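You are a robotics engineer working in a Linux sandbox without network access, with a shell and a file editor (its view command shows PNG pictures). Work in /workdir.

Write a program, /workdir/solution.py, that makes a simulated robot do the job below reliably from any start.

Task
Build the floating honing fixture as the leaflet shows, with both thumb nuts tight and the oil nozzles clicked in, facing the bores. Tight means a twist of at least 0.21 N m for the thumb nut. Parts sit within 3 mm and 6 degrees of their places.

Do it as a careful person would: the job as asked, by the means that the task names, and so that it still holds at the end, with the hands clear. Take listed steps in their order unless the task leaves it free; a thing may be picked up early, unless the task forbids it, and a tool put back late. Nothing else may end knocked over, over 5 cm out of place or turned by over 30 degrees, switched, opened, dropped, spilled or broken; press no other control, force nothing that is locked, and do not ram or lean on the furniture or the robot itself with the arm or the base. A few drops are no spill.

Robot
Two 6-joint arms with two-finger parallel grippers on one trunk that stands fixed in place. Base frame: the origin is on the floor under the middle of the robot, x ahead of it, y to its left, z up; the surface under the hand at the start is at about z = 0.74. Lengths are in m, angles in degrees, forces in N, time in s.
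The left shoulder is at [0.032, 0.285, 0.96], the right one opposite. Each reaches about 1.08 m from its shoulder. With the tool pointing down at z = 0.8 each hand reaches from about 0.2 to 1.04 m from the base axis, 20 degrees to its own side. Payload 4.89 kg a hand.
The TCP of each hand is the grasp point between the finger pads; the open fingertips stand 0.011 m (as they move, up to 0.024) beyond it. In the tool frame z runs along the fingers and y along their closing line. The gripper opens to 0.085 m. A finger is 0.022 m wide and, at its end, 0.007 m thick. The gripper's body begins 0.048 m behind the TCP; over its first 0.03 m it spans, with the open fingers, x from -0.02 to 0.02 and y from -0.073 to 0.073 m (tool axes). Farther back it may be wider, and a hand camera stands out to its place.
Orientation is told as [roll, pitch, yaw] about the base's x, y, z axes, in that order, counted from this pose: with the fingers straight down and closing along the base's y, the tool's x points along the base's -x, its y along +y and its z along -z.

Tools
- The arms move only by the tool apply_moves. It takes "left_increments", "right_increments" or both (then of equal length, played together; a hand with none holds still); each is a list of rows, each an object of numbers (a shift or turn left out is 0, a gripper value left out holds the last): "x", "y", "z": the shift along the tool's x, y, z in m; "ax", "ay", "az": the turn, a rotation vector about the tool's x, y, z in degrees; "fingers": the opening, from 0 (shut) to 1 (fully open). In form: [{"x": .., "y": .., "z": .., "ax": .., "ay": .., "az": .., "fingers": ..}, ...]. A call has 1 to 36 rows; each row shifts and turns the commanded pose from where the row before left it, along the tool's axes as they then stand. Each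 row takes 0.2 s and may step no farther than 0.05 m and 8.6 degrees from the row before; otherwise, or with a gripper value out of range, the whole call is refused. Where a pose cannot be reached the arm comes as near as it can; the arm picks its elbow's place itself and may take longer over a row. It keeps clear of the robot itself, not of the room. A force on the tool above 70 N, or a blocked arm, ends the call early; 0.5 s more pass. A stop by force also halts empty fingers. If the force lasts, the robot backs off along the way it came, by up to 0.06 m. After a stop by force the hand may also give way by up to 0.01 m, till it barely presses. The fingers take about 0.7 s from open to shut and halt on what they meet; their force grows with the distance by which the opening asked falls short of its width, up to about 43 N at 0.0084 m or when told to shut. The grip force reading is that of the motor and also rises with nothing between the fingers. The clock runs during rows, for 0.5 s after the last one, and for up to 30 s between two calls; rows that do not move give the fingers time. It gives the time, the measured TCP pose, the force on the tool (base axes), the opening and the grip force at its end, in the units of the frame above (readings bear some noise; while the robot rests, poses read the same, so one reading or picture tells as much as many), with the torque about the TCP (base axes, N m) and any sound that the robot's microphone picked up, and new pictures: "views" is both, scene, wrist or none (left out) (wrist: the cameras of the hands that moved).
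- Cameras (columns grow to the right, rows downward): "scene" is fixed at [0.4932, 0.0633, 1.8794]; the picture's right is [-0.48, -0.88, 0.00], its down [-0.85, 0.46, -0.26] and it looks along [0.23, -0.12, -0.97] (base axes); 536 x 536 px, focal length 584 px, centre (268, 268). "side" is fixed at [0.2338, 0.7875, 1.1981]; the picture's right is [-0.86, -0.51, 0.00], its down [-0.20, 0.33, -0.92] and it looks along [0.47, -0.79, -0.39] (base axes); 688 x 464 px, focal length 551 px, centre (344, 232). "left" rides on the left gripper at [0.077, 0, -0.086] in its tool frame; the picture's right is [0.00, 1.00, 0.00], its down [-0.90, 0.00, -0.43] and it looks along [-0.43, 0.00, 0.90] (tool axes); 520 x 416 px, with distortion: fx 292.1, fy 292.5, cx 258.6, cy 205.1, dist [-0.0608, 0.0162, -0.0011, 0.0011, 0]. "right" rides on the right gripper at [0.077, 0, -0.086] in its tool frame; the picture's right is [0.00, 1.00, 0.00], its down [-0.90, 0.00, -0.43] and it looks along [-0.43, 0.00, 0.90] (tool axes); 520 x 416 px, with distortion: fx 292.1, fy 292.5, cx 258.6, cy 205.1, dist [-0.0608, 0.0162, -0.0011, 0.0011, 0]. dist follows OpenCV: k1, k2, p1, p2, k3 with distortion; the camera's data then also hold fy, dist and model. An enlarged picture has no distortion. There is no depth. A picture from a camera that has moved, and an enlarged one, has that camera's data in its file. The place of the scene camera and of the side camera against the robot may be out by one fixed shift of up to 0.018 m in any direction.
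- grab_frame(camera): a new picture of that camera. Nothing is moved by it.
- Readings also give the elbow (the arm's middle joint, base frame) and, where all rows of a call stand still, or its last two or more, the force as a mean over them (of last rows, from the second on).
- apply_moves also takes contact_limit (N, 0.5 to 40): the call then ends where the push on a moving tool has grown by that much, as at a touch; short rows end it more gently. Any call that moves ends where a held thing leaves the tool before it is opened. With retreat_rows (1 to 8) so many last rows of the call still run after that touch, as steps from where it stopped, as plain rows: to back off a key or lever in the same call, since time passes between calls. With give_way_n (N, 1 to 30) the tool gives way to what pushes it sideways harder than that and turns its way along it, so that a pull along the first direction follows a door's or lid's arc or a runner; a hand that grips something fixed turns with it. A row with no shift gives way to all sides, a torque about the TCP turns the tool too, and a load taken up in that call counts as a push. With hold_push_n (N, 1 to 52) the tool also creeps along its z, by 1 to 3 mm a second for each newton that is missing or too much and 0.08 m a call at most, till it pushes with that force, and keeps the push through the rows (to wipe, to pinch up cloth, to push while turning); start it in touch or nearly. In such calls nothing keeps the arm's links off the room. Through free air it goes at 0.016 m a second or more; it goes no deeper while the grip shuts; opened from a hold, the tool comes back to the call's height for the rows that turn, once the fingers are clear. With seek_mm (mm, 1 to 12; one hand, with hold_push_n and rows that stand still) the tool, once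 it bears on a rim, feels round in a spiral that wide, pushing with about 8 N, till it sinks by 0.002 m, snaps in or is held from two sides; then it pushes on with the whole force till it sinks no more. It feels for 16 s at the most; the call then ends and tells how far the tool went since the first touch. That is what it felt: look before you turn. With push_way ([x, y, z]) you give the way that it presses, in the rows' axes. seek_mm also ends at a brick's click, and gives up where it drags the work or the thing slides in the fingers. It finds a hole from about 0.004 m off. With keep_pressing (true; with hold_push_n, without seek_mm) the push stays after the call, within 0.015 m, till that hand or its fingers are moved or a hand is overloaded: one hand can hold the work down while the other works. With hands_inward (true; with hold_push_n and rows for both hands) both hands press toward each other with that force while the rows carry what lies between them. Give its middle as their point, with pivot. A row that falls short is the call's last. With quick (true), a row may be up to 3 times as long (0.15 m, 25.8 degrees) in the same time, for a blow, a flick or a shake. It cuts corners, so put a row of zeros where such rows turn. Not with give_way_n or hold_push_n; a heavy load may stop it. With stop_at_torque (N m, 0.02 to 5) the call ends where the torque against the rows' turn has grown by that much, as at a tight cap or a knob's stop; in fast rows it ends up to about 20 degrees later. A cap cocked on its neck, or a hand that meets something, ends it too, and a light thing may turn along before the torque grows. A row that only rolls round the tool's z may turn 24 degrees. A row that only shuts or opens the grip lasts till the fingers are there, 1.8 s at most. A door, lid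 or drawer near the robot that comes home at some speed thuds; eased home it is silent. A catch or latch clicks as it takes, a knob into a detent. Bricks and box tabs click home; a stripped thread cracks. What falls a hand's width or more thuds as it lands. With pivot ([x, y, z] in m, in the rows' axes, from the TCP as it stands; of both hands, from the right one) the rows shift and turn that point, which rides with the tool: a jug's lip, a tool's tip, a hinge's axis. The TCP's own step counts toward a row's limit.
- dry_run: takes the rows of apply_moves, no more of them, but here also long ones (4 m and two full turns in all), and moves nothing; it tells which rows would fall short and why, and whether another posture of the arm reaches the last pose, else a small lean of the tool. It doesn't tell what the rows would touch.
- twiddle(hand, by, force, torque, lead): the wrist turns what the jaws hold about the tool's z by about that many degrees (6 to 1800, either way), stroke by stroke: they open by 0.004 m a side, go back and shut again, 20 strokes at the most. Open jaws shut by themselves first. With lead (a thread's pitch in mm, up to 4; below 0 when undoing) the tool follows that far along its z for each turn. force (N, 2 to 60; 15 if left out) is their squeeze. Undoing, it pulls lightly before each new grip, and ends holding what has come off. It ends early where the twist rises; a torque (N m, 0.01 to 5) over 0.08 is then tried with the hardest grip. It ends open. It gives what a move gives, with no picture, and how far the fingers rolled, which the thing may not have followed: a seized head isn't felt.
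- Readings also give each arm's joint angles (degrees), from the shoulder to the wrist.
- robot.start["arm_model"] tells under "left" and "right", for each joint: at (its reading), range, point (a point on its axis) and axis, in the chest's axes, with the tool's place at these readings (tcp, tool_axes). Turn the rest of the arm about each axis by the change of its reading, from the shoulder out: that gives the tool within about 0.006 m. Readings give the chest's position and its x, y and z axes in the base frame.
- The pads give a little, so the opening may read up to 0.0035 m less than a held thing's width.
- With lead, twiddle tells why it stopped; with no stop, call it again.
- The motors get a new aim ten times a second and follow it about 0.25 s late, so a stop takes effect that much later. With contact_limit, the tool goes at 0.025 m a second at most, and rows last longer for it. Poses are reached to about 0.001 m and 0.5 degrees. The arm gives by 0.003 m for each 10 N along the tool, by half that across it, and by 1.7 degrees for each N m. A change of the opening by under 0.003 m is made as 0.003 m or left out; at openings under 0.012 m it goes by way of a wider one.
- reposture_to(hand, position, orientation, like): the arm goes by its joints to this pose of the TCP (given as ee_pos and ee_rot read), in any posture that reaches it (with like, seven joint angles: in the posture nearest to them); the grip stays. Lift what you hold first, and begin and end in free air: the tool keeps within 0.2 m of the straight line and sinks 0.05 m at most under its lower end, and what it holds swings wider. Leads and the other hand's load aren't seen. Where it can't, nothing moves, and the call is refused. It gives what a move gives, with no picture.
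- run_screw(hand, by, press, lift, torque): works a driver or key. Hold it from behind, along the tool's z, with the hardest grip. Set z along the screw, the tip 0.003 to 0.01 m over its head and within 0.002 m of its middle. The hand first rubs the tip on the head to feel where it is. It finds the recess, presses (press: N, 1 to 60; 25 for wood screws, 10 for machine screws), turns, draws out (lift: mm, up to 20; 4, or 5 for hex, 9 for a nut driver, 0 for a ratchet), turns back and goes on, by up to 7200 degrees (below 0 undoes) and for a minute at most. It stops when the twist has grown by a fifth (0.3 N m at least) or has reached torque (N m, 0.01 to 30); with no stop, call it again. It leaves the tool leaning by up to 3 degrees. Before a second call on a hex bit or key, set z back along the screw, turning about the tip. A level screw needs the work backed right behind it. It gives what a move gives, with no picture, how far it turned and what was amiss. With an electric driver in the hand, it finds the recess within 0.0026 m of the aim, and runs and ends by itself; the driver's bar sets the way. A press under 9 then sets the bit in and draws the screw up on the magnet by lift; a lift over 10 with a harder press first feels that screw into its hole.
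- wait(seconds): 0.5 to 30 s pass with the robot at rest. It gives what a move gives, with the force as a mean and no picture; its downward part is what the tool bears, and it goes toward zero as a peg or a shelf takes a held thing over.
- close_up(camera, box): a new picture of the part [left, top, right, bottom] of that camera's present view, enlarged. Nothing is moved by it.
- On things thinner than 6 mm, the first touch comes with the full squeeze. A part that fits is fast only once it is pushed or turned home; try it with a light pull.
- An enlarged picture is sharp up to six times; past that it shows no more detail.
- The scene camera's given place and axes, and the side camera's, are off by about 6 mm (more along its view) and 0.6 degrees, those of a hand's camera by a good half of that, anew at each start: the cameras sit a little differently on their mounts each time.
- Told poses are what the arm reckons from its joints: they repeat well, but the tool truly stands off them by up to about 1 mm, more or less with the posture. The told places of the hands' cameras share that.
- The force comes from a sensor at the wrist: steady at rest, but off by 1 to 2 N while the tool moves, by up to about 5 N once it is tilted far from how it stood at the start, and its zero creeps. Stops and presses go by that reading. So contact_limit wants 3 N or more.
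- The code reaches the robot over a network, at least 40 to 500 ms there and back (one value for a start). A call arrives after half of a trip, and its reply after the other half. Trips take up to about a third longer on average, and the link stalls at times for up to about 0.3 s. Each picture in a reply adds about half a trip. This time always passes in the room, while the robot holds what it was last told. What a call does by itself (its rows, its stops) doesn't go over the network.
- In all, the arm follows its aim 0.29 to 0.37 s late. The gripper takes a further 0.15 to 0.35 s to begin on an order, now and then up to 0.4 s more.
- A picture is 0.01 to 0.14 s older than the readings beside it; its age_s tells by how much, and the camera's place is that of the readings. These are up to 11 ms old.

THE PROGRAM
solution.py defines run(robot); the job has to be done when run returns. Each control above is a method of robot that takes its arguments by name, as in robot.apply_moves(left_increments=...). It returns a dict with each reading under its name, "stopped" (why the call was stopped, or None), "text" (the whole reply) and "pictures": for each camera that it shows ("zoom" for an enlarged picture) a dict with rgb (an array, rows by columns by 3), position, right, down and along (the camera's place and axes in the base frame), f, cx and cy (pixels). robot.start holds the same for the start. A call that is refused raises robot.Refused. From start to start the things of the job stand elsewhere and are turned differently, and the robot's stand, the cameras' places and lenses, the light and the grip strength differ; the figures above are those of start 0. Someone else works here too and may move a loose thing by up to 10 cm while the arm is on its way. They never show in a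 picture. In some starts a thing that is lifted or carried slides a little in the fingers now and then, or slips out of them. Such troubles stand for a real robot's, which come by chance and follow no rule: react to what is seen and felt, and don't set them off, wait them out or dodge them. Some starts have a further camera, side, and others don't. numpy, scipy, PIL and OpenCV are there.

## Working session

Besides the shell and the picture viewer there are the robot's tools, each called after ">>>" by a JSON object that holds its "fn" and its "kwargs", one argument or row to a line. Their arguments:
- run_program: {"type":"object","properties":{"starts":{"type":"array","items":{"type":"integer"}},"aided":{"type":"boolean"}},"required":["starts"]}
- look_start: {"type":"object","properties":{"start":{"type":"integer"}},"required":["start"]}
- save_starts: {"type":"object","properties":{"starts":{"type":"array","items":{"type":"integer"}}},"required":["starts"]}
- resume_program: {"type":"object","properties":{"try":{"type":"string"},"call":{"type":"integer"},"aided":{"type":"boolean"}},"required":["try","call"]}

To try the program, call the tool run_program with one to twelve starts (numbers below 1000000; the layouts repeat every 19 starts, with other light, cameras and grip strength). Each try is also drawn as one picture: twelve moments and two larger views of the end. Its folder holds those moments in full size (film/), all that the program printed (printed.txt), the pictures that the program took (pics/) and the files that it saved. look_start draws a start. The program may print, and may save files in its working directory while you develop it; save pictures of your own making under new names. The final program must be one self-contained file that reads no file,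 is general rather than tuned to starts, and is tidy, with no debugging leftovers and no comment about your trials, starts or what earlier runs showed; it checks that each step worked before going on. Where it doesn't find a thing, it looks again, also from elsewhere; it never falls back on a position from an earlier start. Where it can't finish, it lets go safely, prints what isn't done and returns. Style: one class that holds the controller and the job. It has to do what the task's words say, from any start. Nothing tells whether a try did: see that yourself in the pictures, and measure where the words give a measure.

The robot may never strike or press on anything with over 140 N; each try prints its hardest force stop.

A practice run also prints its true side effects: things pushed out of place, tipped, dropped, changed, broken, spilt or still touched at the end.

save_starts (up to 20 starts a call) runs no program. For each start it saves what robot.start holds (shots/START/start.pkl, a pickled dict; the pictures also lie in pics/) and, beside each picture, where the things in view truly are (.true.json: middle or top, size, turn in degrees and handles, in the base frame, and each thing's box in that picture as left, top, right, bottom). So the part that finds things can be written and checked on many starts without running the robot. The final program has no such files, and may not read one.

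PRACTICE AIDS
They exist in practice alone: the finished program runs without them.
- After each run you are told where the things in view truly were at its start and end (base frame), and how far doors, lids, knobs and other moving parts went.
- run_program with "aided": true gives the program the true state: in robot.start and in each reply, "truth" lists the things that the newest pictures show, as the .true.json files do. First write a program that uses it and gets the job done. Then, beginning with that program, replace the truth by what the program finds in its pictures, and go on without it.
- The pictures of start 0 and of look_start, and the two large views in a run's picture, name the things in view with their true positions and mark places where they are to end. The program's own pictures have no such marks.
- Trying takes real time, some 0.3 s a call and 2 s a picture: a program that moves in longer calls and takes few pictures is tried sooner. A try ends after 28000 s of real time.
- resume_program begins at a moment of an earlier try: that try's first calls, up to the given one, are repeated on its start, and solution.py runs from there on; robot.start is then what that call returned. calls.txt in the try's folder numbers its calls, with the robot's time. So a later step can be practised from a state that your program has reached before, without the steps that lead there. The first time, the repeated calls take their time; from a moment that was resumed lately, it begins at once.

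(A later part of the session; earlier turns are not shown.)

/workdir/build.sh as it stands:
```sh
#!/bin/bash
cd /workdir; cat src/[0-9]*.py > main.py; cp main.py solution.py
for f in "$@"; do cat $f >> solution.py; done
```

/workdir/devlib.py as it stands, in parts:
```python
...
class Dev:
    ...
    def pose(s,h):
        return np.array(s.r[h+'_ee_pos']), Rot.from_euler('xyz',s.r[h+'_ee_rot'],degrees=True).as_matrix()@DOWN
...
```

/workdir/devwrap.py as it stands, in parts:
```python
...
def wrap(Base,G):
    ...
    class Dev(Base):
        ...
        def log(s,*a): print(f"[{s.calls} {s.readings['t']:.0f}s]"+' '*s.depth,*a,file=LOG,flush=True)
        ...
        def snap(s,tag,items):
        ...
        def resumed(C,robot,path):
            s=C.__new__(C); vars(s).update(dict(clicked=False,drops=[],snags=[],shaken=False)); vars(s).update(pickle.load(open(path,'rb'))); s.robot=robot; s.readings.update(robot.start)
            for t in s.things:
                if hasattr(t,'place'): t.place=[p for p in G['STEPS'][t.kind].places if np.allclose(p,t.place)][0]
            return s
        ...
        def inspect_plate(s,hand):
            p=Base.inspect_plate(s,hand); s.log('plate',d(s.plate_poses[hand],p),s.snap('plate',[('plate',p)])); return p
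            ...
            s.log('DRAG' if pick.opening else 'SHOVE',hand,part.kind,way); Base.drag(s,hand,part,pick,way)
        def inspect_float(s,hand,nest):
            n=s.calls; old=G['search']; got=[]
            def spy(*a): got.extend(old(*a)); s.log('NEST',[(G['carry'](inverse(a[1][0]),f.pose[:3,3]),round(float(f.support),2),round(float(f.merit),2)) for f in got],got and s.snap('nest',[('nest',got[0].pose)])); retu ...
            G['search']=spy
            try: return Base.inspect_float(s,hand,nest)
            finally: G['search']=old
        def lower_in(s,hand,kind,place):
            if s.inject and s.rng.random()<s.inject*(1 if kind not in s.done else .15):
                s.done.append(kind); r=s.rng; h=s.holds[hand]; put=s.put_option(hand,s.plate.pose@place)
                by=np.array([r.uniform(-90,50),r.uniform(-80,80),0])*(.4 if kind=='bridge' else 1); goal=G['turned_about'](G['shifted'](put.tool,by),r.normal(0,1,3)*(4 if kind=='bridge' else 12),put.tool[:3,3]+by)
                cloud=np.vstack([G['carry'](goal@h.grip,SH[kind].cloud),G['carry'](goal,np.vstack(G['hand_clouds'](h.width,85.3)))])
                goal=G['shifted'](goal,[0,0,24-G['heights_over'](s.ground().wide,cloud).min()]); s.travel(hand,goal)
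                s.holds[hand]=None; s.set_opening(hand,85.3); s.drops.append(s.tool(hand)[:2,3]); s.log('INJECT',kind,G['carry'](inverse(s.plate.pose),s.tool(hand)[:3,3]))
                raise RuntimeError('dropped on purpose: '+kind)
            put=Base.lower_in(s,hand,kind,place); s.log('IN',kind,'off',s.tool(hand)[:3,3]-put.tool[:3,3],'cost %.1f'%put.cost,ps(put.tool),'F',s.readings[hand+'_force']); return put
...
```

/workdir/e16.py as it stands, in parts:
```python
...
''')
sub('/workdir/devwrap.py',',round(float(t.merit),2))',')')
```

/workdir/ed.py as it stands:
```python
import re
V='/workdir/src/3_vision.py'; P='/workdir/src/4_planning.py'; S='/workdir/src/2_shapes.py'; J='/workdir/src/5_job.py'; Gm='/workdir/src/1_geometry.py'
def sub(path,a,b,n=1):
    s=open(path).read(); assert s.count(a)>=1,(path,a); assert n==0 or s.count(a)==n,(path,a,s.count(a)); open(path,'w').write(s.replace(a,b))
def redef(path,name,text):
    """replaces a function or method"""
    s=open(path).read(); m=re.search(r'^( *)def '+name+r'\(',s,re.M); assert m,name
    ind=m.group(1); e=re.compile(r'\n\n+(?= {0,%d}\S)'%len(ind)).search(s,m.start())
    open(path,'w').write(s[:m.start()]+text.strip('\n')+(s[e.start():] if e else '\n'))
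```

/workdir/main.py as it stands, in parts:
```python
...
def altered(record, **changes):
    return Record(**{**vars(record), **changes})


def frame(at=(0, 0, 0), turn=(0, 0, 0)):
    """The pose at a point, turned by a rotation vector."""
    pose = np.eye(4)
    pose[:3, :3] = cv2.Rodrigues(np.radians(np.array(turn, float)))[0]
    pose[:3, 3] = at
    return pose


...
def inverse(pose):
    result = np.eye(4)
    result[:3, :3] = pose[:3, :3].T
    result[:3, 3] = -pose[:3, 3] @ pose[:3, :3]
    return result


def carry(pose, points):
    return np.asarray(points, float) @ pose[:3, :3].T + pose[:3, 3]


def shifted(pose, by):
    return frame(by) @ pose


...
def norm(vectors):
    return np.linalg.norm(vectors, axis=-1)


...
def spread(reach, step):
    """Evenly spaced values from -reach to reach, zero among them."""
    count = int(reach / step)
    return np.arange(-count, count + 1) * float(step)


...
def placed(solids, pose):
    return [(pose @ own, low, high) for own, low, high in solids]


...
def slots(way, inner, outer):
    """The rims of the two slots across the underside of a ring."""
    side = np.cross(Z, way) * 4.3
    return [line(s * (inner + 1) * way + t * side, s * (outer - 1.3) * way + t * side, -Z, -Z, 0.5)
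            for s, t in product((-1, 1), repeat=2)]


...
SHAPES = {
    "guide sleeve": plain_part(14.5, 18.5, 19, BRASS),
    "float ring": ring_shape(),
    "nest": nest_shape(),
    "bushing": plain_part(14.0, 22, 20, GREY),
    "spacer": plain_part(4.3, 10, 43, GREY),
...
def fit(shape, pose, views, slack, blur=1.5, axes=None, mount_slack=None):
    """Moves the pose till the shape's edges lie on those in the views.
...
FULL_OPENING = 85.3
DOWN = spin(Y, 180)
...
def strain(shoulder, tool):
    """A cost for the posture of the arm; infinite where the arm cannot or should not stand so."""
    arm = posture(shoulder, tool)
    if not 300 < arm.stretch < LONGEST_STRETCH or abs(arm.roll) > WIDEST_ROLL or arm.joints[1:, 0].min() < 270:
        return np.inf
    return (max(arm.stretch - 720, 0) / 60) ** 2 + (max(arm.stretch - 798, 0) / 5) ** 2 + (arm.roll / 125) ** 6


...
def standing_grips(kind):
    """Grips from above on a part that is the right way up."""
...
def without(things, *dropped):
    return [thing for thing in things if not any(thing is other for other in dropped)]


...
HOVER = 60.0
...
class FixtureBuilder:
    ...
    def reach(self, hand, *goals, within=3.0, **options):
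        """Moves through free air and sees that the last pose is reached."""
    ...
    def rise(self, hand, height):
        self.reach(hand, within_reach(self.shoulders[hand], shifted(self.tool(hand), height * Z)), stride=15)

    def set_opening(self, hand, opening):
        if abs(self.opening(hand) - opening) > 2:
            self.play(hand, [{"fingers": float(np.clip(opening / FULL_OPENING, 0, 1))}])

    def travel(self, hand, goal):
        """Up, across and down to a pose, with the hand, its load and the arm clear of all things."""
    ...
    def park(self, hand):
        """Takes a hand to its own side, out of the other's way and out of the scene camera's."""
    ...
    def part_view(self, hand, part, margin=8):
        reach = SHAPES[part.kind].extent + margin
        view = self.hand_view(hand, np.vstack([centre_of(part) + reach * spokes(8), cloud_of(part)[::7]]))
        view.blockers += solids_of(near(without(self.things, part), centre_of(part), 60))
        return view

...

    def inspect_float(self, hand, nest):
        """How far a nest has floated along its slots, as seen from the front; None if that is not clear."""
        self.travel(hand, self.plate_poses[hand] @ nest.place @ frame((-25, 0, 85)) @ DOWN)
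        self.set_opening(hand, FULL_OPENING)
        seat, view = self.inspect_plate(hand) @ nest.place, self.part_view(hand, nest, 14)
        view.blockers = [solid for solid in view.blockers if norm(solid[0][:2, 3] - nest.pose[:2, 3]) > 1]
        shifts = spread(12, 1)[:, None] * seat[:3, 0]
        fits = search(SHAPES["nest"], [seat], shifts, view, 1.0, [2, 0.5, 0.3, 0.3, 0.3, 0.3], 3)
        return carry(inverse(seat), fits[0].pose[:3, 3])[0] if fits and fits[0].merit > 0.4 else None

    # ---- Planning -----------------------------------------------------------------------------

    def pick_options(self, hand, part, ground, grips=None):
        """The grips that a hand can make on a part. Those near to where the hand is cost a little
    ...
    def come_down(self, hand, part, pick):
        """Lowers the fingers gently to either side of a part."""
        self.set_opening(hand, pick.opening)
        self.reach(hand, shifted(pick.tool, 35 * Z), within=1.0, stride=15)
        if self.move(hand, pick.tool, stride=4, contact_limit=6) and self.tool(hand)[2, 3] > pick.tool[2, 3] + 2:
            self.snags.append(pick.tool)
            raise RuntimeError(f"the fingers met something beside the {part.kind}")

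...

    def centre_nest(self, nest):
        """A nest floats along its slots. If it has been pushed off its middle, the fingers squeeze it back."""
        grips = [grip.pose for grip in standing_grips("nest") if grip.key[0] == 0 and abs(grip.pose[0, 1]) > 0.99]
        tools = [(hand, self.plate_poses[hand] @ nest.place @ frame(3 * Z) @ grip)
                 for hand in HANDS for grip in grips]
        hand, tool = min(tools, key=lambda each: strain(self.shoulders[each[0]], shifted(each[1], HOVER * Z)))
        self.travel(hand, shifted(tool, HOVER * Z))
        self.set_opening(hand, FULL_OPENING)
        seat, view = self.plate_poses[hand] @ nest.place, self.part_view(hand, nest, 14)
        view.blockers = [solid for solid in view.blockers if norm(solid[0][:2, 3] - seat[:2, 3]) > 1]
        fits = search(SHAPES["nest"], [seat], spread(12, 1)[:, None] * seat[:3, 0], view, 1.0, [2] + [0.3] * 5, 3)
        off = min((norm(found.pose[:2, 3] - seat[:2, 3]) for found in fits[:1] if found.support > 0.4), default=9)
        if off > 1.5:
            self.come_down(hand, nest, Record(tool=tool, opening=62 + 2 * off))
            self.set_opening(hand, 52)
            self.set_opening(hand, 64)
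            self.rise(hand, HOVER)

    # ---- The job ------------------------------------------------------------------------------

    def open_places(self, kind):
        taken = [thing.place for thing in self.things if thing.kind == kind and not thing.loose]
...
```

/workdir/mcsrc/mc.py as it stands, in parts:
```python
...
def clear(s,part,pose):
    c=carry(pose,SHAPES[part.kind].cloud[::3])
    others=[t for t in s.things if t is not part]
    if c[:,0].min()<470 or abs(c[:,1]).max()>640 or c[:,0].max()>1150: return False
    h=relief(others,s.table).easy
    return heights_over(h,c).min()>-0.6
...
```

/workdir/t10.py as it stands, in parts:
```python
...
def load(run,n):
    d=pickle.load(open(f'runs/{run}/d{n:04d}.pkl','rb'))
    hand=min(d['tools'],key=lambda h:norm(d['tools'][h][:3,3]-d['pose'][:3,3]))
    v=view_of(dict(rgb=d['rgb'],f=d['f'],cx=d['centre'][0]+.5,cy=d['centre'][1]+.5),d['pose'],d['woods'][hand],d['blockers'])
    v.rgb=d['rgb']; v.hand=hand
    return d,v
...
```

```bash
cd /workdir; python3 - <<'EOF'
from ed import *
redef(J,'inspect_float','''
    def inspect_float(self, hand, nest):
        """How far a nest has floated along its slots, as seen from the front; None if that is not clear."""
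        self.travel(hand, self.plate_poses[hand] @ nest.place @ frame((-25, 0, 85)) @ DOWN)
        self.set_opening(hand, FULL_OPENING)
        seat, view = self.inspect_plate(hand) @ nest.place, self.part_view(hand, nest, 14)
        stack = [solid for solid in view.blockers if norm(solid[0][:2, 3] - nest.pose[:2, 3]) < 1]
        shape = altered(SHAPES["nest"], solids=SHAPES["nest"].solids + placed(stack, inverse(nest.pose)))
        view.blockers = without(view.blockers, *stack)
        fits = [fit(shape, seat @ frame(off * X), [view], [2, 0.5, 0.3, 0.3, 0.3, 0.3], 1.0) for off in spread(12, 2)]
        best = max(fits, key=lambda found: found.merit)
        return carry(inverse(seat), best.pose[:3, 3])[0] if best.merit > 0.45 else None
''')
redef(J,'centre_nest','''
    def centre_nest(self, nest):
        """A nest floats along its slots. If it has been pushed off its middle, the fingers squeeze it
        back, and once more with their aim put right if that leaves it off."""
        grips = [grip.pose for grip in standing_grips("nest") if grip.key[0] == 0 and abs(grip.pose[0, 1]) > 0.99]
        tools = [(hand, self.plate_poses[hand] @ nest.place @ frame(3 * Z) @ grip)
                 for hand in HANDS for grip in grips]
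        hand, tool = min(tools, key=lambda each: strain(self.shoulders[each[0]], shifted(each[1], HOVER * Z)))
        for attempt in range(2):
            off = self.inspect_float(hand, nest)
            if attempt if off is None else abs(off) < 1.5:
                return
            if attempt:
                tool = shifted(tool, -np.clip(off, -2, 2) * self.plate.pose[:3, 0])
            self.travel(hand, shifted(tool, HOVER * Z))
            self.come_down(hand, nest, Record(tool=tool, opening=min(62 + 2 * abs(off or 9), FULL_OPENING)))
            self.reach(hand, tool, within=0.4)
            self.set_opening(hand, 52)
            self.set_opening(hand, 64)
            self.rise(hand, HOVER)
''')
s=open('/workdir/devwrap.py').read()
a=s.index("        def inspect_float("); b=s.index("        def lower_in(")
s=s[:a]+'''        def inspect_float(s,hand,nest):
            old=G['fit']; got=[]
            def spy(*a,**k): got.append(old(*a,**k)); return got[-1]
            G['fit']=spy; off='?'
            try: off=Base.inspect_float(s,hand,nest); return off
            finally:
                G['fit']=old; got=sorted(got[1:],key=lambda f:-f.merit)
                s.log('NEST',hand,nest.place[1,3],off,[round(float(f.merit),2) for f in got[:5]],got and s.snap('nest',[('nest',got[0].pose)]))
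'''+s[b:]
open('/workdir/devwrap.py','w').write(s)
EOF
cat > tail_nest.py <<'EOF'

import sys,time,pickle,os,traceback; sys.path.insert(0,'/workdir')
from devwrap import wrap
def run(robot):
    Dev=wrap(FixtureBuilder,globals())
    path=min(open('/workdir/resume.txt').read().split(),key=lambda p:abs(pickle.load(open(p,'rb'))['readings']['t']-robot.start['t']))
    job=Dev.resumed(robot,path)
    nests=[n for n in job.things if n.kind=='nest' and not n.loose]
    for nest,push in zip(nests,(6,-5)):
        hand='right'
        grips = [grip.pose for grip in standing_grips("nest") if grip.key[0] == 0 and abs(grip.pose[0, 1]) > 0.99]
        tool=min((job.plate_poses[hand] @ nest.place @ frame((push,0,3)) @ g for g in grips),key=lambda t:strain(job.shoulders[hand],t))
        job.travel(hand,shifted(tool,60*Z)); job.come_down(hand,nest,Record(tool=tool,opening=80)); job.set_opening(hand,52); job.set_opening(hand,70); job.rise(hand,60)
    job.park('right')
    print([t['centre'] for t in robot.grab_frame(camera='scene')['truth'] if 'nest' in t['name']])
    for nest in nests:
        job.centre_nest(nest); print(job.inspect_float('right',nest))
    job.park('right'); job.park('left')
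    print([t['centre'] for t in robot.grab_frame(camera='scene')['truth'] if 'nest' in t['name']])
EOF
./build.sh tail_nest.py
```

```text
(no output)
```

>>> {"fn": "resume_program", "kwargs": {
  "try": "026_start203",
  "call": 324,
  "aided": true
}}

```text
start 203: the program ran to its end; ended at 810 s after 88 calls; force stops 0; side effects: none; picture: runs/031_start203/film.png
truly, at the start (base frame, m): bronze guide sleeve middle [0.724, -0.105, 0.749], turned 29.0 degrees; brass float ring middle [0.934, 0.004, 0.748], turned -65.0 degrees; black nest middle [0.626, 0.283, 0.749], turned 72.0 degrees; raw bushing middle [0.712, -0.403, 0.75], turned -54.0 degrees; spacer sleeve middle [0.845, -0.53, 0.761], turned 102.0 degrees; bronze guide sleeve middle [0.97, -0.116, 0.749], turned 154.0 degrees; brass float ring middle [0.826, 0.406, 0.748], turned 146.0 degrees; black nest middle [0.766, 0.096, 0.749], turned 55.0 degrees; raw bushing middle [0.869, -0.47, 0.75], turned 31.0 degrees; spacer sleeve middle [0.89, -0.211, 0.761], turned -146.0 degrees; blue clamp bridge middle [0.967, 0.124, 0.762], turned -90.0 degrees; thumb nut middle [0.786, -0.546, 0.75], turned 70.0 degrees; oil nozzle middle [0.632, -0.209, 0.745], turned -104.0 degrees; thumb nut middle [0.81, -0.336, 0.75], turned 116.0 degrees; oil nozzle middle [0.949, -0.232, 0.745], turned 14.0 degrees
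truly, at the end (base frame, m): brass float ring middle [0.81, -0.137, 0.768], turned -90.0 degrees; black nest middle [0.808, -0.063, 0.781], turned 0.0 degrees; raw bushing middle [0.808, -0.063, 0.792], turned -53.0 degrees; spacer sleeve middle [0.81, -0.193, 0.781], turned 71.0 degrees; bronze guide sleeve middle [0.81, -0.063, 0.757], turned -161.0 degrees; brass float ring middle [0.81, -0.063, 0.768], turned 90.0 degrees; black nest middle [0.81, -0.137, 0.781], turned 0.0 degrees; raw bushing middle [0.809, -0.137, 0.792], turned 31.0 degrees; spacer sleeve middle [0.809, -0.008, 0.781], turned -146.0 degrees; blue clamp bridge middle [0.809, -0.1, 0.809], turned -90.0 degrees; thumb nut middle [0.786, -0.546, 0.75], turned 70.0 degrees; oil nozzle middle [0.632, -0.209, 0.745], turned -104.0 degrees; thumb nut middle [0.721, -0.296, 0.75], turned 115.0 degrees; oil nozzle middle [0.949, -0.232, 0.745], turned 14.0 degrees
[[0.806, -0.063, 0.781], [0.814, -0.137, 0.781]]
-0.06495162749263272
-1.3899944137829152
[[0.808, -0.063, 0.781], [0.81, -0.137, 0.781]]
```

```bash
cd /workdir; grep -E "NEST" runs/031_start203/log.txt | cut -c1-260
```

```text
[348 702s] NEST right -37.0 4.373595217791944 [0.65, 0.65, 0.41, 0.36, 0.23] sup=0.76 col=0.44 sig=0.20 mer=0.47
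[366 732s] NEST right -37.0 -1.6870682781770938 [0.62, 0.62, 0.31, 0.31, 0.3] sup=0.71 col=0.42 sig=0.31 mer=0.42
[383 762s] NEST right -37.0 -0.06495162749263272 [0.73, 0.73, 0.73, 0.31, 0.25] sup=0.74 col=0.40 sig=0.29 mer=0.43
[388 768s] NEST right 37.0 -3.479050834056693 [0.77, 0.76, 0.76, 0.27, 0.24] sup=0.75 col=0.58 sig=0.34 mer=0.53
[406 798s] NEST right 37.0 -1.2750032955389088 [0.63, 0.63, 0.33, 0.32, 0.3] sup=0.75 col=0.44 sig=0.30 mer=0.46
[408 798s] NEST right 37.0 -1.3899944137829152 [0.63, 0.63, 0.33, 0.33, 0.32] sup=0.73 col=0.42 sig=0.30 mer=0.43
```

```bash
cd /workdir; python3 - <<'EOF'
from ed import *
sub(J,'as seen from the front; None if that is not clear."""','as seen from the front; inf if that is not clear."""')
sub(J,'if best.merit > 0.45 else None','if best.merit > 0.45 else np.inf')
redef(J,'centre_nest','''
    def centre_nest(self, nest):
        """A nest floats along its slots. If it has been pushed off its middle, the fingers squeeze it
        back, and again with their aim put right if that leaves it off."""
        grips = [grip.pose for grip in standing_grips("nest") if grip.key[0] == 0 and abs(grip.pose[0, 1]) > 0.99]
        tools = [(hand, self.plate_poses[hand] @ nest.place @ frame(3 * Z) @ grip)
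                 for hand in HANDS for grip in grips]
        hand, tool = min(tools, key=lambda each: strain(self.shoulders[each[0]], shifted(each[1], HOVER * Z)))
        for attempt in range(3):
            off = self.inspect_float(hand, nest)
            if abs(off) < 1.2 or attempt and off == np.inf:
                return
            if attempt:
                tool = shifted(tool, -np.clip(off, -2, 2) * self.plate.pose[:3, 0])
            self.travel(hand, shifted(tool, HOVER * Z))
            self.come_down(hand, nest, Record(tool=tool, opening=min(64 + 2 * abs(off), 80)))
            self.reach(hand, tool, within=0.4)
            self.set_opening(hand, 52)
            self.set_opening(hand, 64)
            self.rise(hand, HOVER)
''')
EOF
./build.sh tail_dev.py; awk 'length>120' main.py | wc -l; python3 -m pyflakes main.py 2>&1 | head
```

```text
0
python3.13: No module named pyflakes
```

>>> {"fn": "run_program", "kwargs": {
  "starts": [214,215,216,217,218,219,220,221,222,223,224,225]
}}

```text
start 214: the program ran to its end; ended at 1224 s after 464 calls; force stops 0; side effects: none; picture: runs/032_start214/film.png
truly, at the start (base frame, m): bronze guide sleeve middle [0.858, 0.244, 0.749], turned -154.0 degrees; brass float ring middle [0.801, 0.539, 0.748], turned -33.0 degrees; black nest middle [0.945, 0.161, 0.749], turned 91.0 degrees; raw bushing middle [0.947, -0.314, 0.75], turned -25.0 degrees; spacer sleeve middle [0.611, -0.024, 0.761], turned -70.0 degrees; bronze guide sleeve middle [0.917, 0.028, 0.749], turned -16.0 degrees; brass float ring middle [1.116, 0.383, 0.748], turned -117.0 degrees; black nest middle [0.616, 0.324, 0.749], turned 44.0 degrees; raw bushing middle [0.716, 0.163, 0.75], turned 65.0 degrees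; spacer sleeve middle [0.814, -0.237, 0.761], turned -127.0 degrees; blue clamp bridge middle [0.933, 0.391, 0.757], turned 30.0 degrees; thumb nut middle [0.878, -0.07, 0.75], turned -94.0 degrees; oil nozzle middle [0.641, 0.132, 0.745], turned 24.0 degrees; thumb nut middle [0.834, -0.319, 0.75], turned -68.0 degrees; oil nozzle middle [0.824, -0.381, 0.745], turned 112.0 degrees
truly, at the end (base frame, m): bronze guide sleeve middle [0.81, 0.137, 0.757], turned -154.0 degrees; brass float ring middle [0.81, 0.136, 0.768], turned -90.0 degrees; black nest middle [0.81, 0.063, 0.781], turned 0.0 degrees; raw bushing middle [0.81, 0.063, 0.792], turned -25.0 degrees; spacer sleeve middle [0.81, 0.191, 0.781], turned -85.0 degrees; bronze guide sleeve middle [0.81, 0.063, 0.757], turned -46.0 degrees; brass float ring middle [0.81, 0.063, 0.768], turned 90.0 degrees; black nest middle [0.81, 0.136, 0.781], turned 0.0 degrees; raw bushing middle [0.81, 0.137, 0.792], turned 65.0 degrees; spacer sleeve middle [0.81, 0.008, 0.781], turned -81.0 degrees; blue clamp bridge middle [0.81, 0.099, 0.809], turned 90.0 degrees; thumb nut middle [0.81, 0.192, 0.825], turned -104.0 degrees; oil nozzle middle [0.849, 0.063, 0.796], turned -90.0 degrees; thumb nut middle [0.81, 0.008, 0.825], turned -75.0 degrees; oil nozzle middle [0.849, 0.137, 0.796], turned -90.0 degrees
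The fixture is built.

start 215: the program ran to its end; ended at 1412 s after 459 calls; force stops 0; side effects: none; picture: runs/032_start215/film.png
truly, at the start (base frame, m): bronze guide sleeve middle [0.765, -0.047, 0.749], turned 53.0 degrees; brass float ring middle [0.691, 0.129, 0.748], turned 177.0 degrees; black nest middle [0.861, 0.37, 0.749], turned 169.0 degrees; raw bushing middle [0.649, -0.259, 0.75], turned -36.0 degrees; spacer sleeve middle [0.971, 0.097, 0.761], turned 105.0 degrees; bronze guide sleeve middle [0.967, -0.063, 0.749], turned -167.0 degrees; brass float ring middle [0.827, 0.251, 0.748], turned -112.0 degrees; black nest middle [0.883, 0.479, 0.749], turned 16.0 degrees; raw bushing middle [0.745, -0.26, 0.75], turned 115.0 degrees; spacer sleeve middle [0.959, -0.426, 0.761], turned 59.0 degrees; blue clamp bridge middle [0.778, 0.212, 0.762], turned -148.0 degrees; thumb nut middle [0.852, -0.253, 0.75], turned -126.0 degrees; oil nozzle middle [0.928, -0.139, 0.745], turned 79.0 degrees; thumb nut middle [0.672, -0.126, 0.75], turned 117.0 degrees; oil nozzle middle [0.862, -0.355, 0.745], turned 0.0 degrees
truly, at the end (base frame, m): bronze guide sleeve middle [0.86, 0.087, 0.757], turned 23.0 degrees; brass float ring middle [0.86, 0.087, 0.768], turned -90.0 degrees; black nest middle [0.86, 0.086, 0.781], turned 180.0 degrees; raw bushing middle [0.861, 0.086, 0.792], turned -36.0 degrees; spacer sleeve middle [0.859, 0.142, 0.781], turned -151.0 degrees; bronze guide sleeve middle [0.86, 0.013, 0.757], turned -151.0 degrees; brass float ring middle [0.86, 0.013, 0.768], turned -90.0 degrees; black nest middle [0.86, 0.013, 0.781], turned 0.0 degrees; raw bushing middle [0.86, 0.013, 0.792], turned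 25.0 degrees; spacer sleeve middle [0.861, -0.042, 0.781], turned 29.0 degrees; blue clamp bridge middle [0.86, 0.051, 0.809], turned -90.0 degrees; thumb nut middle [0.86, -0.042, 0.825], turned -132.0 degrees; oil nozzle middle [0.899, 0.013, 0.796], turned -90.0 degrees; thumb nut middle [0.86, 0.142, 0.825], turned 122.0 degrees; oil nozzle middle [0.9, 0.087, 0.796], turned -90.0 degrees
Mishap: the guide sleeve is not where it was seen.
The fixture is built.

start 216: the program ran to its end; ended at 1286 s after 520 calls; force stops 1, the hardest at 70 N; side effects: none; picture: runs/032_start216/film.png
truly, at the start (base frame, m): bronze guide sleeve middle [0.847, 0.282, 0.749], turned -95.0 degrees; brass float ring middle [0.624, 0.174, 0.748], turned 67.0 degrees; black nest middle [0.628, 0.312, 0.749], turned -109.0 degrees; raw bushing middle [0.909, 0.121, 0.75], turned -55.0 degrees; spacer sleeve middle [0.95, 0.012, 0.761], turned -176.0 degrees; bronze guide sleeve middle [0.783, 0.551, 0.749], turned -178.0 degrees; brass float ring middle [0.738, 0.377, 0.748], turned 59.0 degrees; black nest middle [0.901, 0.513, 0.749], turned 78.0 degrees; raw bushing middle [0.719, 0.029, 0.75], turned 100.0 degrees; spacer sleeve middle [1.023, 0.094, 0.761], turned -136.0 degrees; blue clamp bridge middle [0.923, 0.401, 0.757], turned 13.0 degrees; thumb nut middle [0.8, -0.137, 0.75], turned -136.0 degrees; oil nozzle middle [0.752, -0.327, 0.745], turned -141.0 degrees; thumb nut middle [0.892, -0.156, 0.75], turned 37.0 degrees; oil nozzle middle [1.013, -0.305, 0.745], turned -125.0 degrees
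truly, at the end (base frame, m): bronze guide sleeve middle [0.81, 0.137, 0.757], turned -155.0 degrees; brass float ring middle [0.81, 0.137, 0.768], turned 90.0 degrees; black nest middle [0.81, 0.137, 0.781], turned -180.0 degrees; raw bushing middle [0.81, 0.063, 0.792], turned -55.0 degrees; spacer sleeve middle [0.81, 0.192, 0.781], turned -174.0 degrees; bronze guide sleeve middle [0.81, 0.063, 0.757], turned -133.0 degrees; brass float ring middle [0.81, 0.063, 0.768], turned 90.0 degrees; black nest middle [0.81, 0.063, 0.781], turned 180.0 degrees; raw bushing middle [0.81, 0.137, 0.792], turned 100.0 degrees; spacer sleeve middle [0.81, 0.008, 0.781], turned 164.0 degrees; blue clamp bridge middle [0.809, 0.1, 0.809], turned 90.0 degrees; thumb nut middle [0.81, 0.008, 0.825], turned -139.0 degrees; oil nozzle middle [0.849, 0.137, 0.796], turned -90.0 degrees; thumb nut middle [0.81, 0.192, 0.825], turned 33.0 degrees; oil nozzle middle [0.849, 0.063, 0.796], turned -91.0 degrees
Mishap: the bridge has slipped out of the left hand.
Mishap: the thumb nut has slipped out of the right hand.
The fixture is built.

start 217: the program ran to its end; ended at 1202 s after 447 calls; force stops 0; side effects: none; picture: runs/032_start217/film.png
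truly, at the start (base frame, m): bronze guide sleeve middle [0.738, -0.131, 0.749], turned 171.0 degrees; brass float ring middle [0.73, 0.158, 0.748], turned 97.0 degrees; black nest middle [0.686, 0.02, 0.749], turned -107.0 degrees; raw bushing middle [0.918, 0.05, 0.75], turned -170.0 degrees; spacer sleeve middle [0.858, -0.156, 0.761], turned 25.0 degrees; bronze guide sleeve middle [0.927, 0.126, 0.749], turned 126.0 degrees; brass float ring middle [0.784, 0.458, 0.748], turned -29.0 degrees; black nest middle [0.94, 0.421, 0.749], turned -120.0 degrees; raw bushing middle [1.035, -0.302, 0.75], turned 144.0 degrees; spacer sleeve middle [0.728, -0.457, 0.761], turned -141.0 degrees; blue clamp bridge middle [0.756, 0.275, 0.746], turned 28.0 degrees; thumb nut middle [0.759, -0.348, 0.75], turned -157.0 degrees; oil nozzle middle [0.625, -0.158, 0.745], turned 36.0 degrees; thumb nut middle [0.757, -0.266, 0.75], turned 91.0 degrees; oil nozzle middle [0.852, -0.321, 0.745], turned 106.0 degrees
truly, at the end (base frame, m): bronze guide sleeve middle [0.81, -0.037, 0.757], turned -144.0 degrees; brass float ring middle [0.81, 0.036, 0.768], turned 90.0 degrees; black nest middle [0.81, 0.037, 0.781], turned -180.0 degrees; raw bushing middle [0.81, 0.037, 0.792], turned -170.0 degrees; spacer sleeve middle [0.811, 0.092, 0.781], turned 12.0 degrees; bronze guide sleeve middle [0.81, 0.037, 0.757], turned 111.0 degrees; brass float ring middle [0.81, -0.037, 0.768], turned -90.0 degrees; black nest middle [0.81, -0.037, 0.781], turned -180.0 degrees; raw bushing middle [0.81, -0.037, 0.792], turned 143.0 degrees; spacer sleeve middle [0.81, -0.091, 0.781], turned -171.0 degrees; blue clamp bridge middle [0.809, -0.001, 0.809], turned 90.0 degrees; thumb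 nut middle [0.81, 0.092, 0.825], turned -168.0 degrees; oil nozzle middle [0.849, -0.037, 0.796], turned -89.0 degrees; thumb nut middle [0.81, -0.092, 0.825], turned 89.0 degrees; oil nozzle middle [0.848, 0.037, 0.796], turned -91.0 degrees
Mishap: the fingers met something beside the nest.
The fixture is built.

start 218: the program ran to its end; ended at 1371 s after 488 calls; force stops 0; side effects: none; picture: runs/032_start218/film.png
truly, at the start (base frame, m): bronze guide sleeve middle [0.569, 0.149, 0.749], turned 25.0 degrees; brass float ring middle [0.69, 0.472, 0.748], turned 103.0 degrees; black nest middle [0.713, 0.383, 0.749], turned 104.0 degrees; raw bushing middle [0.678, 0.026, 0.75], turned -49.0 degrees; spacer sleeve middle [0.709, -0.445, 0.761], turned 60.0 degrees; bronze guide sleeve middle [0.942, -0.096, 0.749], turned 161.0 degrees; brass float ring middle [0.951, 0.083, 0.748], turned -49.0 degrees; black nest middle [0.864, 0.286, 0.749], turned 131.0 degrees; raw bushing middle [0.657, -0.179, 0.75], turned 159.0 degrees; spacer sleeve middle [0.613, -0.288, 0.761], turned 42.0 degrees; blue clamp bridge middle [0.812, 0.274, 0.746], turned 114.0 degrees; thumb nut middle [0.905, -0.348, 0.75], turned 86.0 degrees; oil nozzle middle [0.879, -0.22, 0.745], turned 148.0 degrees; thumb nut middle [0.797, -0.197, 0.75], turned -99.0 degrees; oil nozzle middle [1.024, -0.259, 0.745], turned 48.0 degrees
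truly, at the end (base frame, m): bronze guide sleeve middle [0.81, -0.037, 0.757], turned 40.0 degrees; brass float ring middle [0.81, 0.037, 0.768], turned 90.0 degrees; black nest middle [0.81, 0.037, 0.781], turned 180.0 degrees; raw bushing middle [0.81, -0.037, 0.792], turned -49.0 degrees; spacer sleeve middle [0.81, -0.092, 0.781], turned 30.0 degrees; bronze guide sleeve middle [0.81, 0.037, 0.757], turned -155.0 degrees; brass float ring middle [0.81, -0.037, 0.768], turned -90.0 degrees; black nest middle [0.81, -0.037, 0.781], turned -180.0 degrees; raw bushing middle [0.81, 0.038, 0.792], turned 159.0 degrees; spacer sleeve middle [0.81, 0.092, 0.781], turned 42.0 degrees; blue clamp bridge middle [0.81, 0.001, 0.809], turned 90.0 degrees; thumb nut middle [0.81, 0.092, 0.825], turned 85.0 degrees; oil nozzle middle [0.849, 0.037, 0.796], turned -91.0 degrees; thumb nut middle [0.81, -0.092, 0.825], turned -108.0 degrees; oil nozzle middle [0.849, -0.036, 0.796], turned -90.0 degrees
Mishap: the right hand has missed the thumb nut.
The fixture is built.

start 219: the program ran to its end; ended at 1510 s after 620 calls; force stops 1, the hardest at 70 N; side effects: none; picture: runs/032_start219/film.png
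truly, at the start (base frame, m): bronze guide sleeve middle [0.98, -0.007, 0.749], turned -123.0 degrees; brass float ring middle [0.62, 0.19, 0.748], turned -31.0 degrees; black nest middle [0.788, 0.326, 0.749], turned -59.0 degrees; raw bushing middle [0.752, -0.235, 0.75], turned 38.0 degrees; spacer sleeve middle [0.824, -0.158, 0.761], turned 70.0 degrees; bronze guide sleeve middle [0.694, -0.094, 0.749], turned 4.0 degrees; brass float ring middle [0.896, 0.327, 0.748], turned 66.0 degrees; black nest middle [0.961, 0.425, 0.749], turned -40.0 degrees; raw bushing middle [1.065, -0.303, 0.75], turned -132.0 degrees; spacer sleeve middle [0.762, -0.135, 0.761], turned -166.0 degrees; blue clamp bridge middle [0.638, 0.171, 0.759], turned -28.0 degrees; thumb nut middle [0.892, -0.417, 0.75], turned -92.0 degrees; oil nozzle middle [0.729, -0.008, 0.745], turned -9.0 degrees; thumb nut middle [0.93, -0.36, 0.75], turned 5.0 degrees; oil nozzle middle [0.883, -0.27, 0.745], turned 44.0 degrees
truly, at the end (base frame, m): bronze guide sleeve middle [0.81, 0.037, 0.757], turned -123.0 degrees; brass float ring middle [0.81, -0.037, 0.768], turned -90.0 degrees; black nest middle [0.809, 0.037, 0.781], turned 0.0 degrees; raw bushing middle [0.81, -0.037, 0.792], turned 38.0 degrees; spacer sleeve middle [0.81, -0.092, 0.781], turned 100.0 degrees; bronze guide sleeve middle [0.81, -0.037, 0.757], turned 50.0 degrees; brass float ring middle [0.81, 0.036, 0.768], turned 90.0 degrees; black nest middle [0.81, -0.037, 0.781], turned 0.0 degrees; raw bushing middle [0.809, 0.037, 0.792], turned -72.0 degrees; spacer sleeve middle [0.81, 0.091, 0.781], turned 129.0 degrees; blue clamp bridge middle [0.81, 0.0, 0.809], turned -90.0 degrees; thumb nut middle [0.81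, -0.092, 0.825], turned 139.0 degrees; oil nozzle middle [0.849, -0.037, 0.797], turned -89.0 degrees; thumb nut middle [0.81, 0.092, 0.825], turned -9.0 degrees; oil nozzle middle [0.849, 0.037, 0.796], turned -90.0 degrees
Mishap: the guide sleeve has slipped out of the left hand.
Mishap: the spacer has slipped out of the right hand.
Mishap: the nozzle has slipped out of the right hand.
The fixture is built.

start 220: the program ran to its end; ended at 1316 s after 501 calls; force stops 0; side effects: none; picture: runs/032_start220/film.png
truly, at the start (base frame, m): bronze guide sleeve middle [0.842, 0.305, 0.749], turned -71.0 degrees; brass float ring middle [0.815, 0.227, 0.748], turned 8.0 degrees; black nest middle [0.714, 0.38, 0.749], turned 94.0 degrees; raw bushing middle [0.69, -0.042, 0.75], turned -124.0 degrees; spacer sleeve middle [0.74, -0.36, 0.761], turned 50.0 degrees; bronze guide sleeve middle [0.908, 0.121, 0.749], turned -2.0 degrees; brass float ring middle [0.62, 0.115, 0.748], turned 180.0 degrees; black nest middle [0.87, 0.44, 0.749], turned 144.0 degrees; raw bushing middle [0.631, -0.367, 0.75], turned 65.0 degrees; spacer sleeve middle [1.007, -0.153, 0.761], turned -177.0 degrees; blue clamp bridge middle [0.654, 0.135, 0.756], turned -8.0 degrees; thumb nut middle [0.995, -0.089, 0.75], turned -148.0 degrees; oil nozzle middle [0.799, -0.241, 0.745], turned -43.0 degrees; thumb nut middle [0.887, -0.466, 0.75], turned 46.0 degrees; oil nozzle middle [0.911, -0.103, 0.745], turned -4.0 degrees
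truly, at the end (base frame, m): bronze guide sleeve middle [0.81, 0.037, 0.757], turned -131.0 degrees; brass float ring middle [0.81, 0.037, 0.768], turned 90.0 degrees; black nest middle [0.81, 0.037, 0.781], turned -180.0 degrees; raw bushing middle [0.81, 0.037, 0.792], turned -124.0 degrees; spacer sleeve middle [0.81, -0.092, 0.781], turned 50.0 degrees; bronze guide sleeve middle [0.81, -0.037, 0.757], turned -47.0 degrees; brass float ring middle [0.81, -0.037, 0.768], turned 90.0 degrees; black nest middle [0.81, -0.037, 0.781], turned 180.0 degrees; raw bushing middle [0.81, -0.037, 0.792], turned 66.0 degrees; spacer sleeve middle [0.81, 0.092, 0.781], turned -150.0 degrees; blue clamp bridge middle [0.81, 0.0, 0.809], turned 90.0 degrees; thumb nut middle [0.81, 0.092, 0.825], turned -118.0 degrees; oil nozzle middle [0.849, 0.037, 0.796], turned -90.0 degrees; thumb nut middle [0.81, -0.092, 0.825], turned 49.0 degrees; oil nozzle middle [0.849, -0.037, 0.796], turned -90.0 degrees
Mishap: the nest has slipped out of the left hand.
The fixture is built.

start 221: the program ran to its end; ended at 1412 s after 551 calls; force stops 0; side effects: none; picture: runs/032_start221/film.png
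truly, at the start (base frame, m): bronze guide sleeve middle [0.802, 0.421, 0.749], turned 131.0 degrees; brass float ring middle [0.733, 0.115, 0.748], turned 130.0 degrees; black nest middle [0.641, 0.098, 0.749], turned 45.0 degrees; raw bushing middle [0.908, -0.074, 0.75], turned 76.0 degrees; spacer sleeve middle [0.74, -0.202, 0.761], turned 73.0 degrees; bronze guide sleeve middle [0.822, 0.29, 0.749], turned -135.0 degrees; brass float ring middle [0.922, 0.047, 0.748], turned 122.0 degrees; black nest middle [0.697, 0.377, 0.749], turned 155.0 degrees; raw bushing middle [0.627, -0.047, 0.75], turned 108.0 degrees; spacer sleeve middle [0.884, -0.295, 0.761], turned -91.0 degrees; blue clamp bridge middle [0.987, 0.426, 0.756], turned -156.0 degrees; thumb nut middle [1.055, -0.237, 0.75], turned 96.0 degrees; oil nozzle middle [0.722, 0.044, 0.745], turned 172.0 degrees; thumb nut middle [0.734, -0.088, 0.75], turned -136.0 degrees; oil nozzle middle [0.989, -0.042, 0.745], turned 121.0 degrees
truly, at the end (base frame, m): bronze guide sleeve middle [0.81, 0.013, 0.757], turned 176.0 degrees; brass float ring middle [0.81, 0.012, 0.768], turned 90.0 degrees; black nest middle [0.81, 0.087, 0.781], turned -180.0 degrees; raw bushing middle [0.81, 0.013, 0.792], turned 76.0 degrees; spacer sleeve middle [0.81, -0.041, 0.781], turned 103.0 degrees; bronze guide sleeve middle [0.81, 0.087, 0.757], turned 165.0 degrees; brass float ring middle [0.81, 0.087, 0.768], turned 90.0 degrees; black nest middle [0.81, 0.013, 0.781], turned -180.0 degrees; raw bushing middle [0.811, 0.088, 0.792], turned 108.0 degrees; spacer sleeve middle [0.809, 0.142, 0.781], turned -102.0 degrees; blue clamp bridge middle [0.81, 0.049, 0.809], turned 90.0 degrees; thumb nut middle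 [0.81, -0.042, 0.825], turned 149.0 degrees; oil nozzle middle [0.849, 0.087, 0.796], turned -90.0 degrees; thumb nut middle [0.81, 0.142, 0.825], turned -142.0 degrees; oil nozzle middle [0.849, 0.013, 0.796], turned -90.0 degrees
Mishap: the float ring has slipped out of the left hand.
Mishap: the nest has slipped out of the left hand.
Mishap: the nest has slipped out of the left hand.
Mishap: the spacer has slipped out of the right hand.
The fixture is built.

start 222: the program ran to its end; ended at 1308 s after 481 calls; force stops 1, the hardest at 70 N; side effects: none; picture: runs/032_start222/film.png
truly, at the start (base frame, m): bronze guide sleeve middle [0.724, -0.105, 0.749], turned 29.0 degrees; brass float ring middle [0.934, 0.004, 0.748], turned -65.0 degrees; black nest middle [0.626, 0.283, 0.749], turned 72.0 degrees; raw bushing middle [0.712, -0.403, 0.75], turned -54.0 degrees; spacer sleeve middle [0.845, -0.53, 0.761], turned 102.0 degrees; bronze guide sleeve middle [0.97, -0.116, 0.749], turned 154.0 degrees; brass float ring middle [0.826, 0.406, 0.748], turned 146.0 degrees; black nest middle [0.766, 0.096, 0.749], turned 55.0 degrees; raw bushing middle [0.869, -0.47, 0.75], turned 31.0 degrees; spacer sleeve middle [0.89, -0.211, 0.761], turned -146.0 degrees; blue clamp bridge middle [0.967, 0.124, 0.762], turned -90.0 degrees; thumb nut middle [0.786, -0.546, 0.75], turned 70.0 degrees; oil nozzle middle [0.632, -0.209, 0.745], turned -104.0 degrees; thumb nut middle [0.81, -0.336, 0.75], turned 116.0 degrees; oil nozzle middle [0.949, -0.232, 0.745], turned 14.0 degrees
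truly, at the end (base frame, m): bronze guide sleeve middle [0.81, -0.137, 0.757], turned 74.0 degrees; brass float ring middle [0.81, -0.137, 0.768], turned -90.0 degrees; black nest middle [0.81, -0.063, 0.781], turned 0.0 degrees; raw bushing middle [0.811, -0.063, 0.792], turned -54.0 degrees; spacer sleeve middle [0.81, -0.192, 0.781], turned 72.0 degrees; bronze guide sleeve middle [0.81, -0.063, 0.757], turned -161.0 degrees; brass float ring middle [0.81, -0.063, 0.768], turned 90.0 degrees; black nest middle [0.81, -0.137, 0.781], turned 0.0 degrees; raw bushing middle [0.81, -0.137, 0.792], turned 31.0 degrees; spacer sleeve middle [0.81, -0.008, 0.781], turned -116.0 degrees; blue clamp bridge middle [0.81, -0.101, 0.809], turned -90.0 degrees; thumb nut middle [0.81, -0.008, 0.825], turned 58.0 degrees; oil nozzle middle [0.85, -0.136, 0.796], turned -91.0 degrees; thumb nut middle [0.81, -0.192, 0.825], turned 107.0 degrees; oil nozzle middle [0.849, -0.063, 0.796], turned -90.0 degrees
Mishap: the spacer is not where it was seen.
Mishap: the spacer is not where it was seen.
The fixture is built.

start 223: the program ran to its end; ended at 1255 s after 472 calls; force stops 1, the hardest at 70 N; side effects: none; picture: runs/032_start223/film.png
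truly, at the start (base frame, m): bronze guide sleeve middle [0.687, 0.477, 0.749], turned -61.0 degrees; brass float ring middle [0.662, 0.331, 0.748], turned 34.0 degrees; black nest middle [0.691, 0.124, 0.749], turned 81.0 degrees; raw bushing middle [0.981, 0.035, 0.75], turned -166.0 degrees; spacer sleeve middle [0.876, -0.222, 0.761], turned -153.0 degrees; bronze guide sleeve middle [0.907, 0.058, 0.749], turned -68.0 degrees; brass float ring middle [0.922, 0.13, 0.748], turned 169.0 degrees; black nest middle [1.015, 0.225, 0.749], turned 177.0 degrees; raw bushing middle [0.715, 0.008, 0.75], turned 66.0 degrees; spacer sleeve middle [0.82, -0.164, 0.761], turned -159.0 degrees; blue clamp bridge middle [0.914, 0.411, 0.746], turned -13.0 degrees; thumb nut middle [0.986, -0.11, 0.75], turned -121.0 degrees; oil nozzle middle [0.711, -0.087, 0.745], turned 156.0 degrees; thumb nut middle [0.697, -0.249, 0.75], turned 152.0 degrees; oil nozzle middle [0.947, -0.447, 0.745], turned -100.0 degrees
truly, at the end (base frame, m): bronze guide sleeve middle [0.81, 0.037, 0.757], turned -16.0 degrees; brass float ring middle [0.81, 0.037, 0.768], turned -90.0 degrees; black nest middle [0.81, 0.037, 0.781], turned 180.0 degrees; raw bushing middle [0.81, -0.037, 0.792], turned 165.0 degrees; spacer sleeve middle [0.81, 0.092, 0.781], turned -153.0 degrees; bronze guide sleeve middle [0.81, -0.037, 0.757], turned -99.0 degrees; brass float ring middle [0.81, -0.037, 0.768], turned 90.0 degrees; black nest middle [0.81, -0.037, 0.781], turned 180.0 degrees; raw bushing middle [0.81, 0.037, 0.792], turned 66.0 degrees; spacer sleeve middle [0.811, -0.092, 0.781], turned -128.0 degrees; blue clamp bridge middle [0.81, 0.001, 0.809], turned -90.0 degrees; thumb nut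 middle [0.81, 0.092, 0.825], turned -130.0 degrees; oil nozzle middle [0.849, 0.037, 0.796], turned -91.0 degrees; thumb nut middle [0.81, -0.092, 0.825], turned 148.0 degrees; oil nozzle middle [0.849, -0.037, 0.796], turned -90.0 degrees
The fixture is built.

start 224: the program ran to its end; ended at 1478 s after 576 calls; force stops 2, the hardest at 70 N; side effects: none; picture: runs/032_start224/film.png
truly, at the start (base frame, m): bronze guide sleeve middle [0.747, 0.165, 0.749], turned 6.0 degrees; brass float ring middle [0.916, -0.009, 0.748], turned 147.0 degrees; black nest middle [0.665, 0.038, 0.749], turned 106.0 degrees; raw bushing middle [0.857, -0.167, 0.75], turned 100.0 degrees; spacer sleeve middle [0.712, -0.304, 0.761], turned 167.0 degrees; bronze guide sleeve middle [0.753, 0.478, 0.749], turned -60.0 degrees; brass float ring middle [0.808, 0.288, 0.748], turned -18.0 degrees; black nest middle [0.697, 0.35, 0.749], turned -173.0 degrees; raw bushing middle [0.758, -0.218, 0.75], turned 80.0 degrees; spacer sleeve middle [0.779, -0.287, 0.761], turned 47.0 degrees; blue clamp bridge middle [0.783, 0.407, 0.752], turned -102.0 degrees; thumb nut middle [0.684, -0.044, 0.75], turned -79.0 degrees; oil nozzle middle [0.738, 0.011, 0.754], turned 164.0 degrees; thumb nut middle [0.707, -0.114, 0.75], turned 179.0 degrees; oil nozzle middle [0.848, -0.432, 0.745], turned 84.0 degrees
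truly, at the end (base frame, m): bronze guide sleeve middle [0.81, 0.037, 0.757], turned -53.0 degrees; brass float ring middle [0.81, -0.036, 0.768], turned 90.0 degrees; black nest middle [0.81, 0.037, 0.781], turned -180.0 degrees; raw bushing middle [0.81, 0.037, 0.792], turned 99.0 degrees; spacer sleeve middle [0.81, 0.092, 0.781], turned 78.0 degrees; bronze guide sleeve middle [0.81, -0.037, 0.757], turned -49.0 degrees; brass float ring middle [0.81, 0.037, 0.768], turned -90.0 degrees; black nest middle [0.81, -0.037, 0.781], turned 180.0 degrees; raw bushing middle [0.811, -0.037, 0.792], turned 82.0 degrees; spacer sleeve middle [0.81, -0.091, 0.781], turned 48.0 degrees; blue clamp bridge middle [0.81, 0.001, 0.809], turned -90.0 degrees; thumb nut middle [0.81, 0.092, 0.825], turned 128.0 degrees; oil nozzle middle [0.849, -0.037, 0.796], turned -90.0 degrees; thumb nut middle [0.81, -0.092, 0.825], turned 171.0 degrees; oil nozzle middle [0.85, 0.037, 0.796], turned -90.0 degrees
Mishap: the left hand has missed the guide sleeve.
Mishap: the guide sleeve has slipped out of the left hand.
Mishap: the guide sleeve has slipped out of the left hand.
Mishap: the guide sleeve has slipped out of the right hand.
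Mishap: the bushing has slipped out of the right hand.
The fixture is built.

start 225: the program ran to its end; ended at 1184 s after 468 calls; force stops 0; side effects: none; picture: runs/032_start225/film.png
truly, at the start (base frame, m): bronze guide sleeve middle [0.575, 0.322, 0.749], turned -151.0 degrees; brass float ring middle [0.9, 0.427, 0.748], turned 16.0 degrees; black nest middle [0.604, 0.234, 0.749], turned -89.0 degrees; raw bushing middle [0.824, -0.314, 0.75], turned -82.0 degrees; spacer sleeve middle [0.889, -0.45, 0.761], turned 93.0 degrees; bronze guide sleeve middle [0.688, 0.071, 0.749], turned 18.0 degrees; brass float ring middle [0.796, 0.211, 0.748], turned 114.0 degrees; black nest middle [1.012, 0.385, 0.749], turned -120.0 degrees; raw bushing middle [0.754, -0.185, 0.75], turned -102.0 degrees; spacer sleeve middle [0.996, -0.363, 0.761], turned 42.0 degrees; blue clamp bridge middle [0.9, 0.197, 0.746], turned 103.0 degrees; thumb nut middle [0.715, -0.367, 0.75], turned -48.0 degrees; oil nozzle middle [0.939, -0.098, 0.745], turned 16.0 degrees; thumb nut middle [0.856, -0.154, 0.75], turned -53.0 degrees; oil nozzle middle [0.983, -0.305, 0.745], turned 128.0 degrees
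truly, at the end (base frame, m): bronze guide sleeve middle [0.81, 0.037, 0.757], turned 149.0 degrees; brass float ring middle [0.81, -0.037, 0.768], turned -90.0 degrees; black nest middle [0.81, 0.037, 0.781], turned 0.0 degrees; raw bushing middle [0.811, -0.037, 0.792], turned -82.0 degrees; spacer sleeve middle [0.809, -0.092, 0.781], turned 63.0 degrees; bronze guide sleeve middle [0.81, -0.037, 0.757], turned 48.0 degrees; brass float ring middle [0.81, 0.037, 0.768], turned 90.0 degrees; black nest middle [0.81, -0.037, 0.781], turned 180.0 degrees; raw bushing middle [0.81, 0.037, 0.792], turned -102.0 degrees; spacer sleeve middle [0.81, 0.093, 0.781], turned 90.0 degrees; blue clamp bridge middle [0.809, 0.0, 0.809], turned 90.0 degrees; thumb nut middle [0.81, -0.092, 0.825], turned -140.0 degrees; oil nozzle middle [0.849, 0.037, 0.796], turned -91.0 degrees; thumb nut middle [0.81, 0.092, 0.825], turned -59.0 degrees; oil nozzle middle [0.848, -0.037, 0.796], turned -90.0 degrees
The fixture is built.
```

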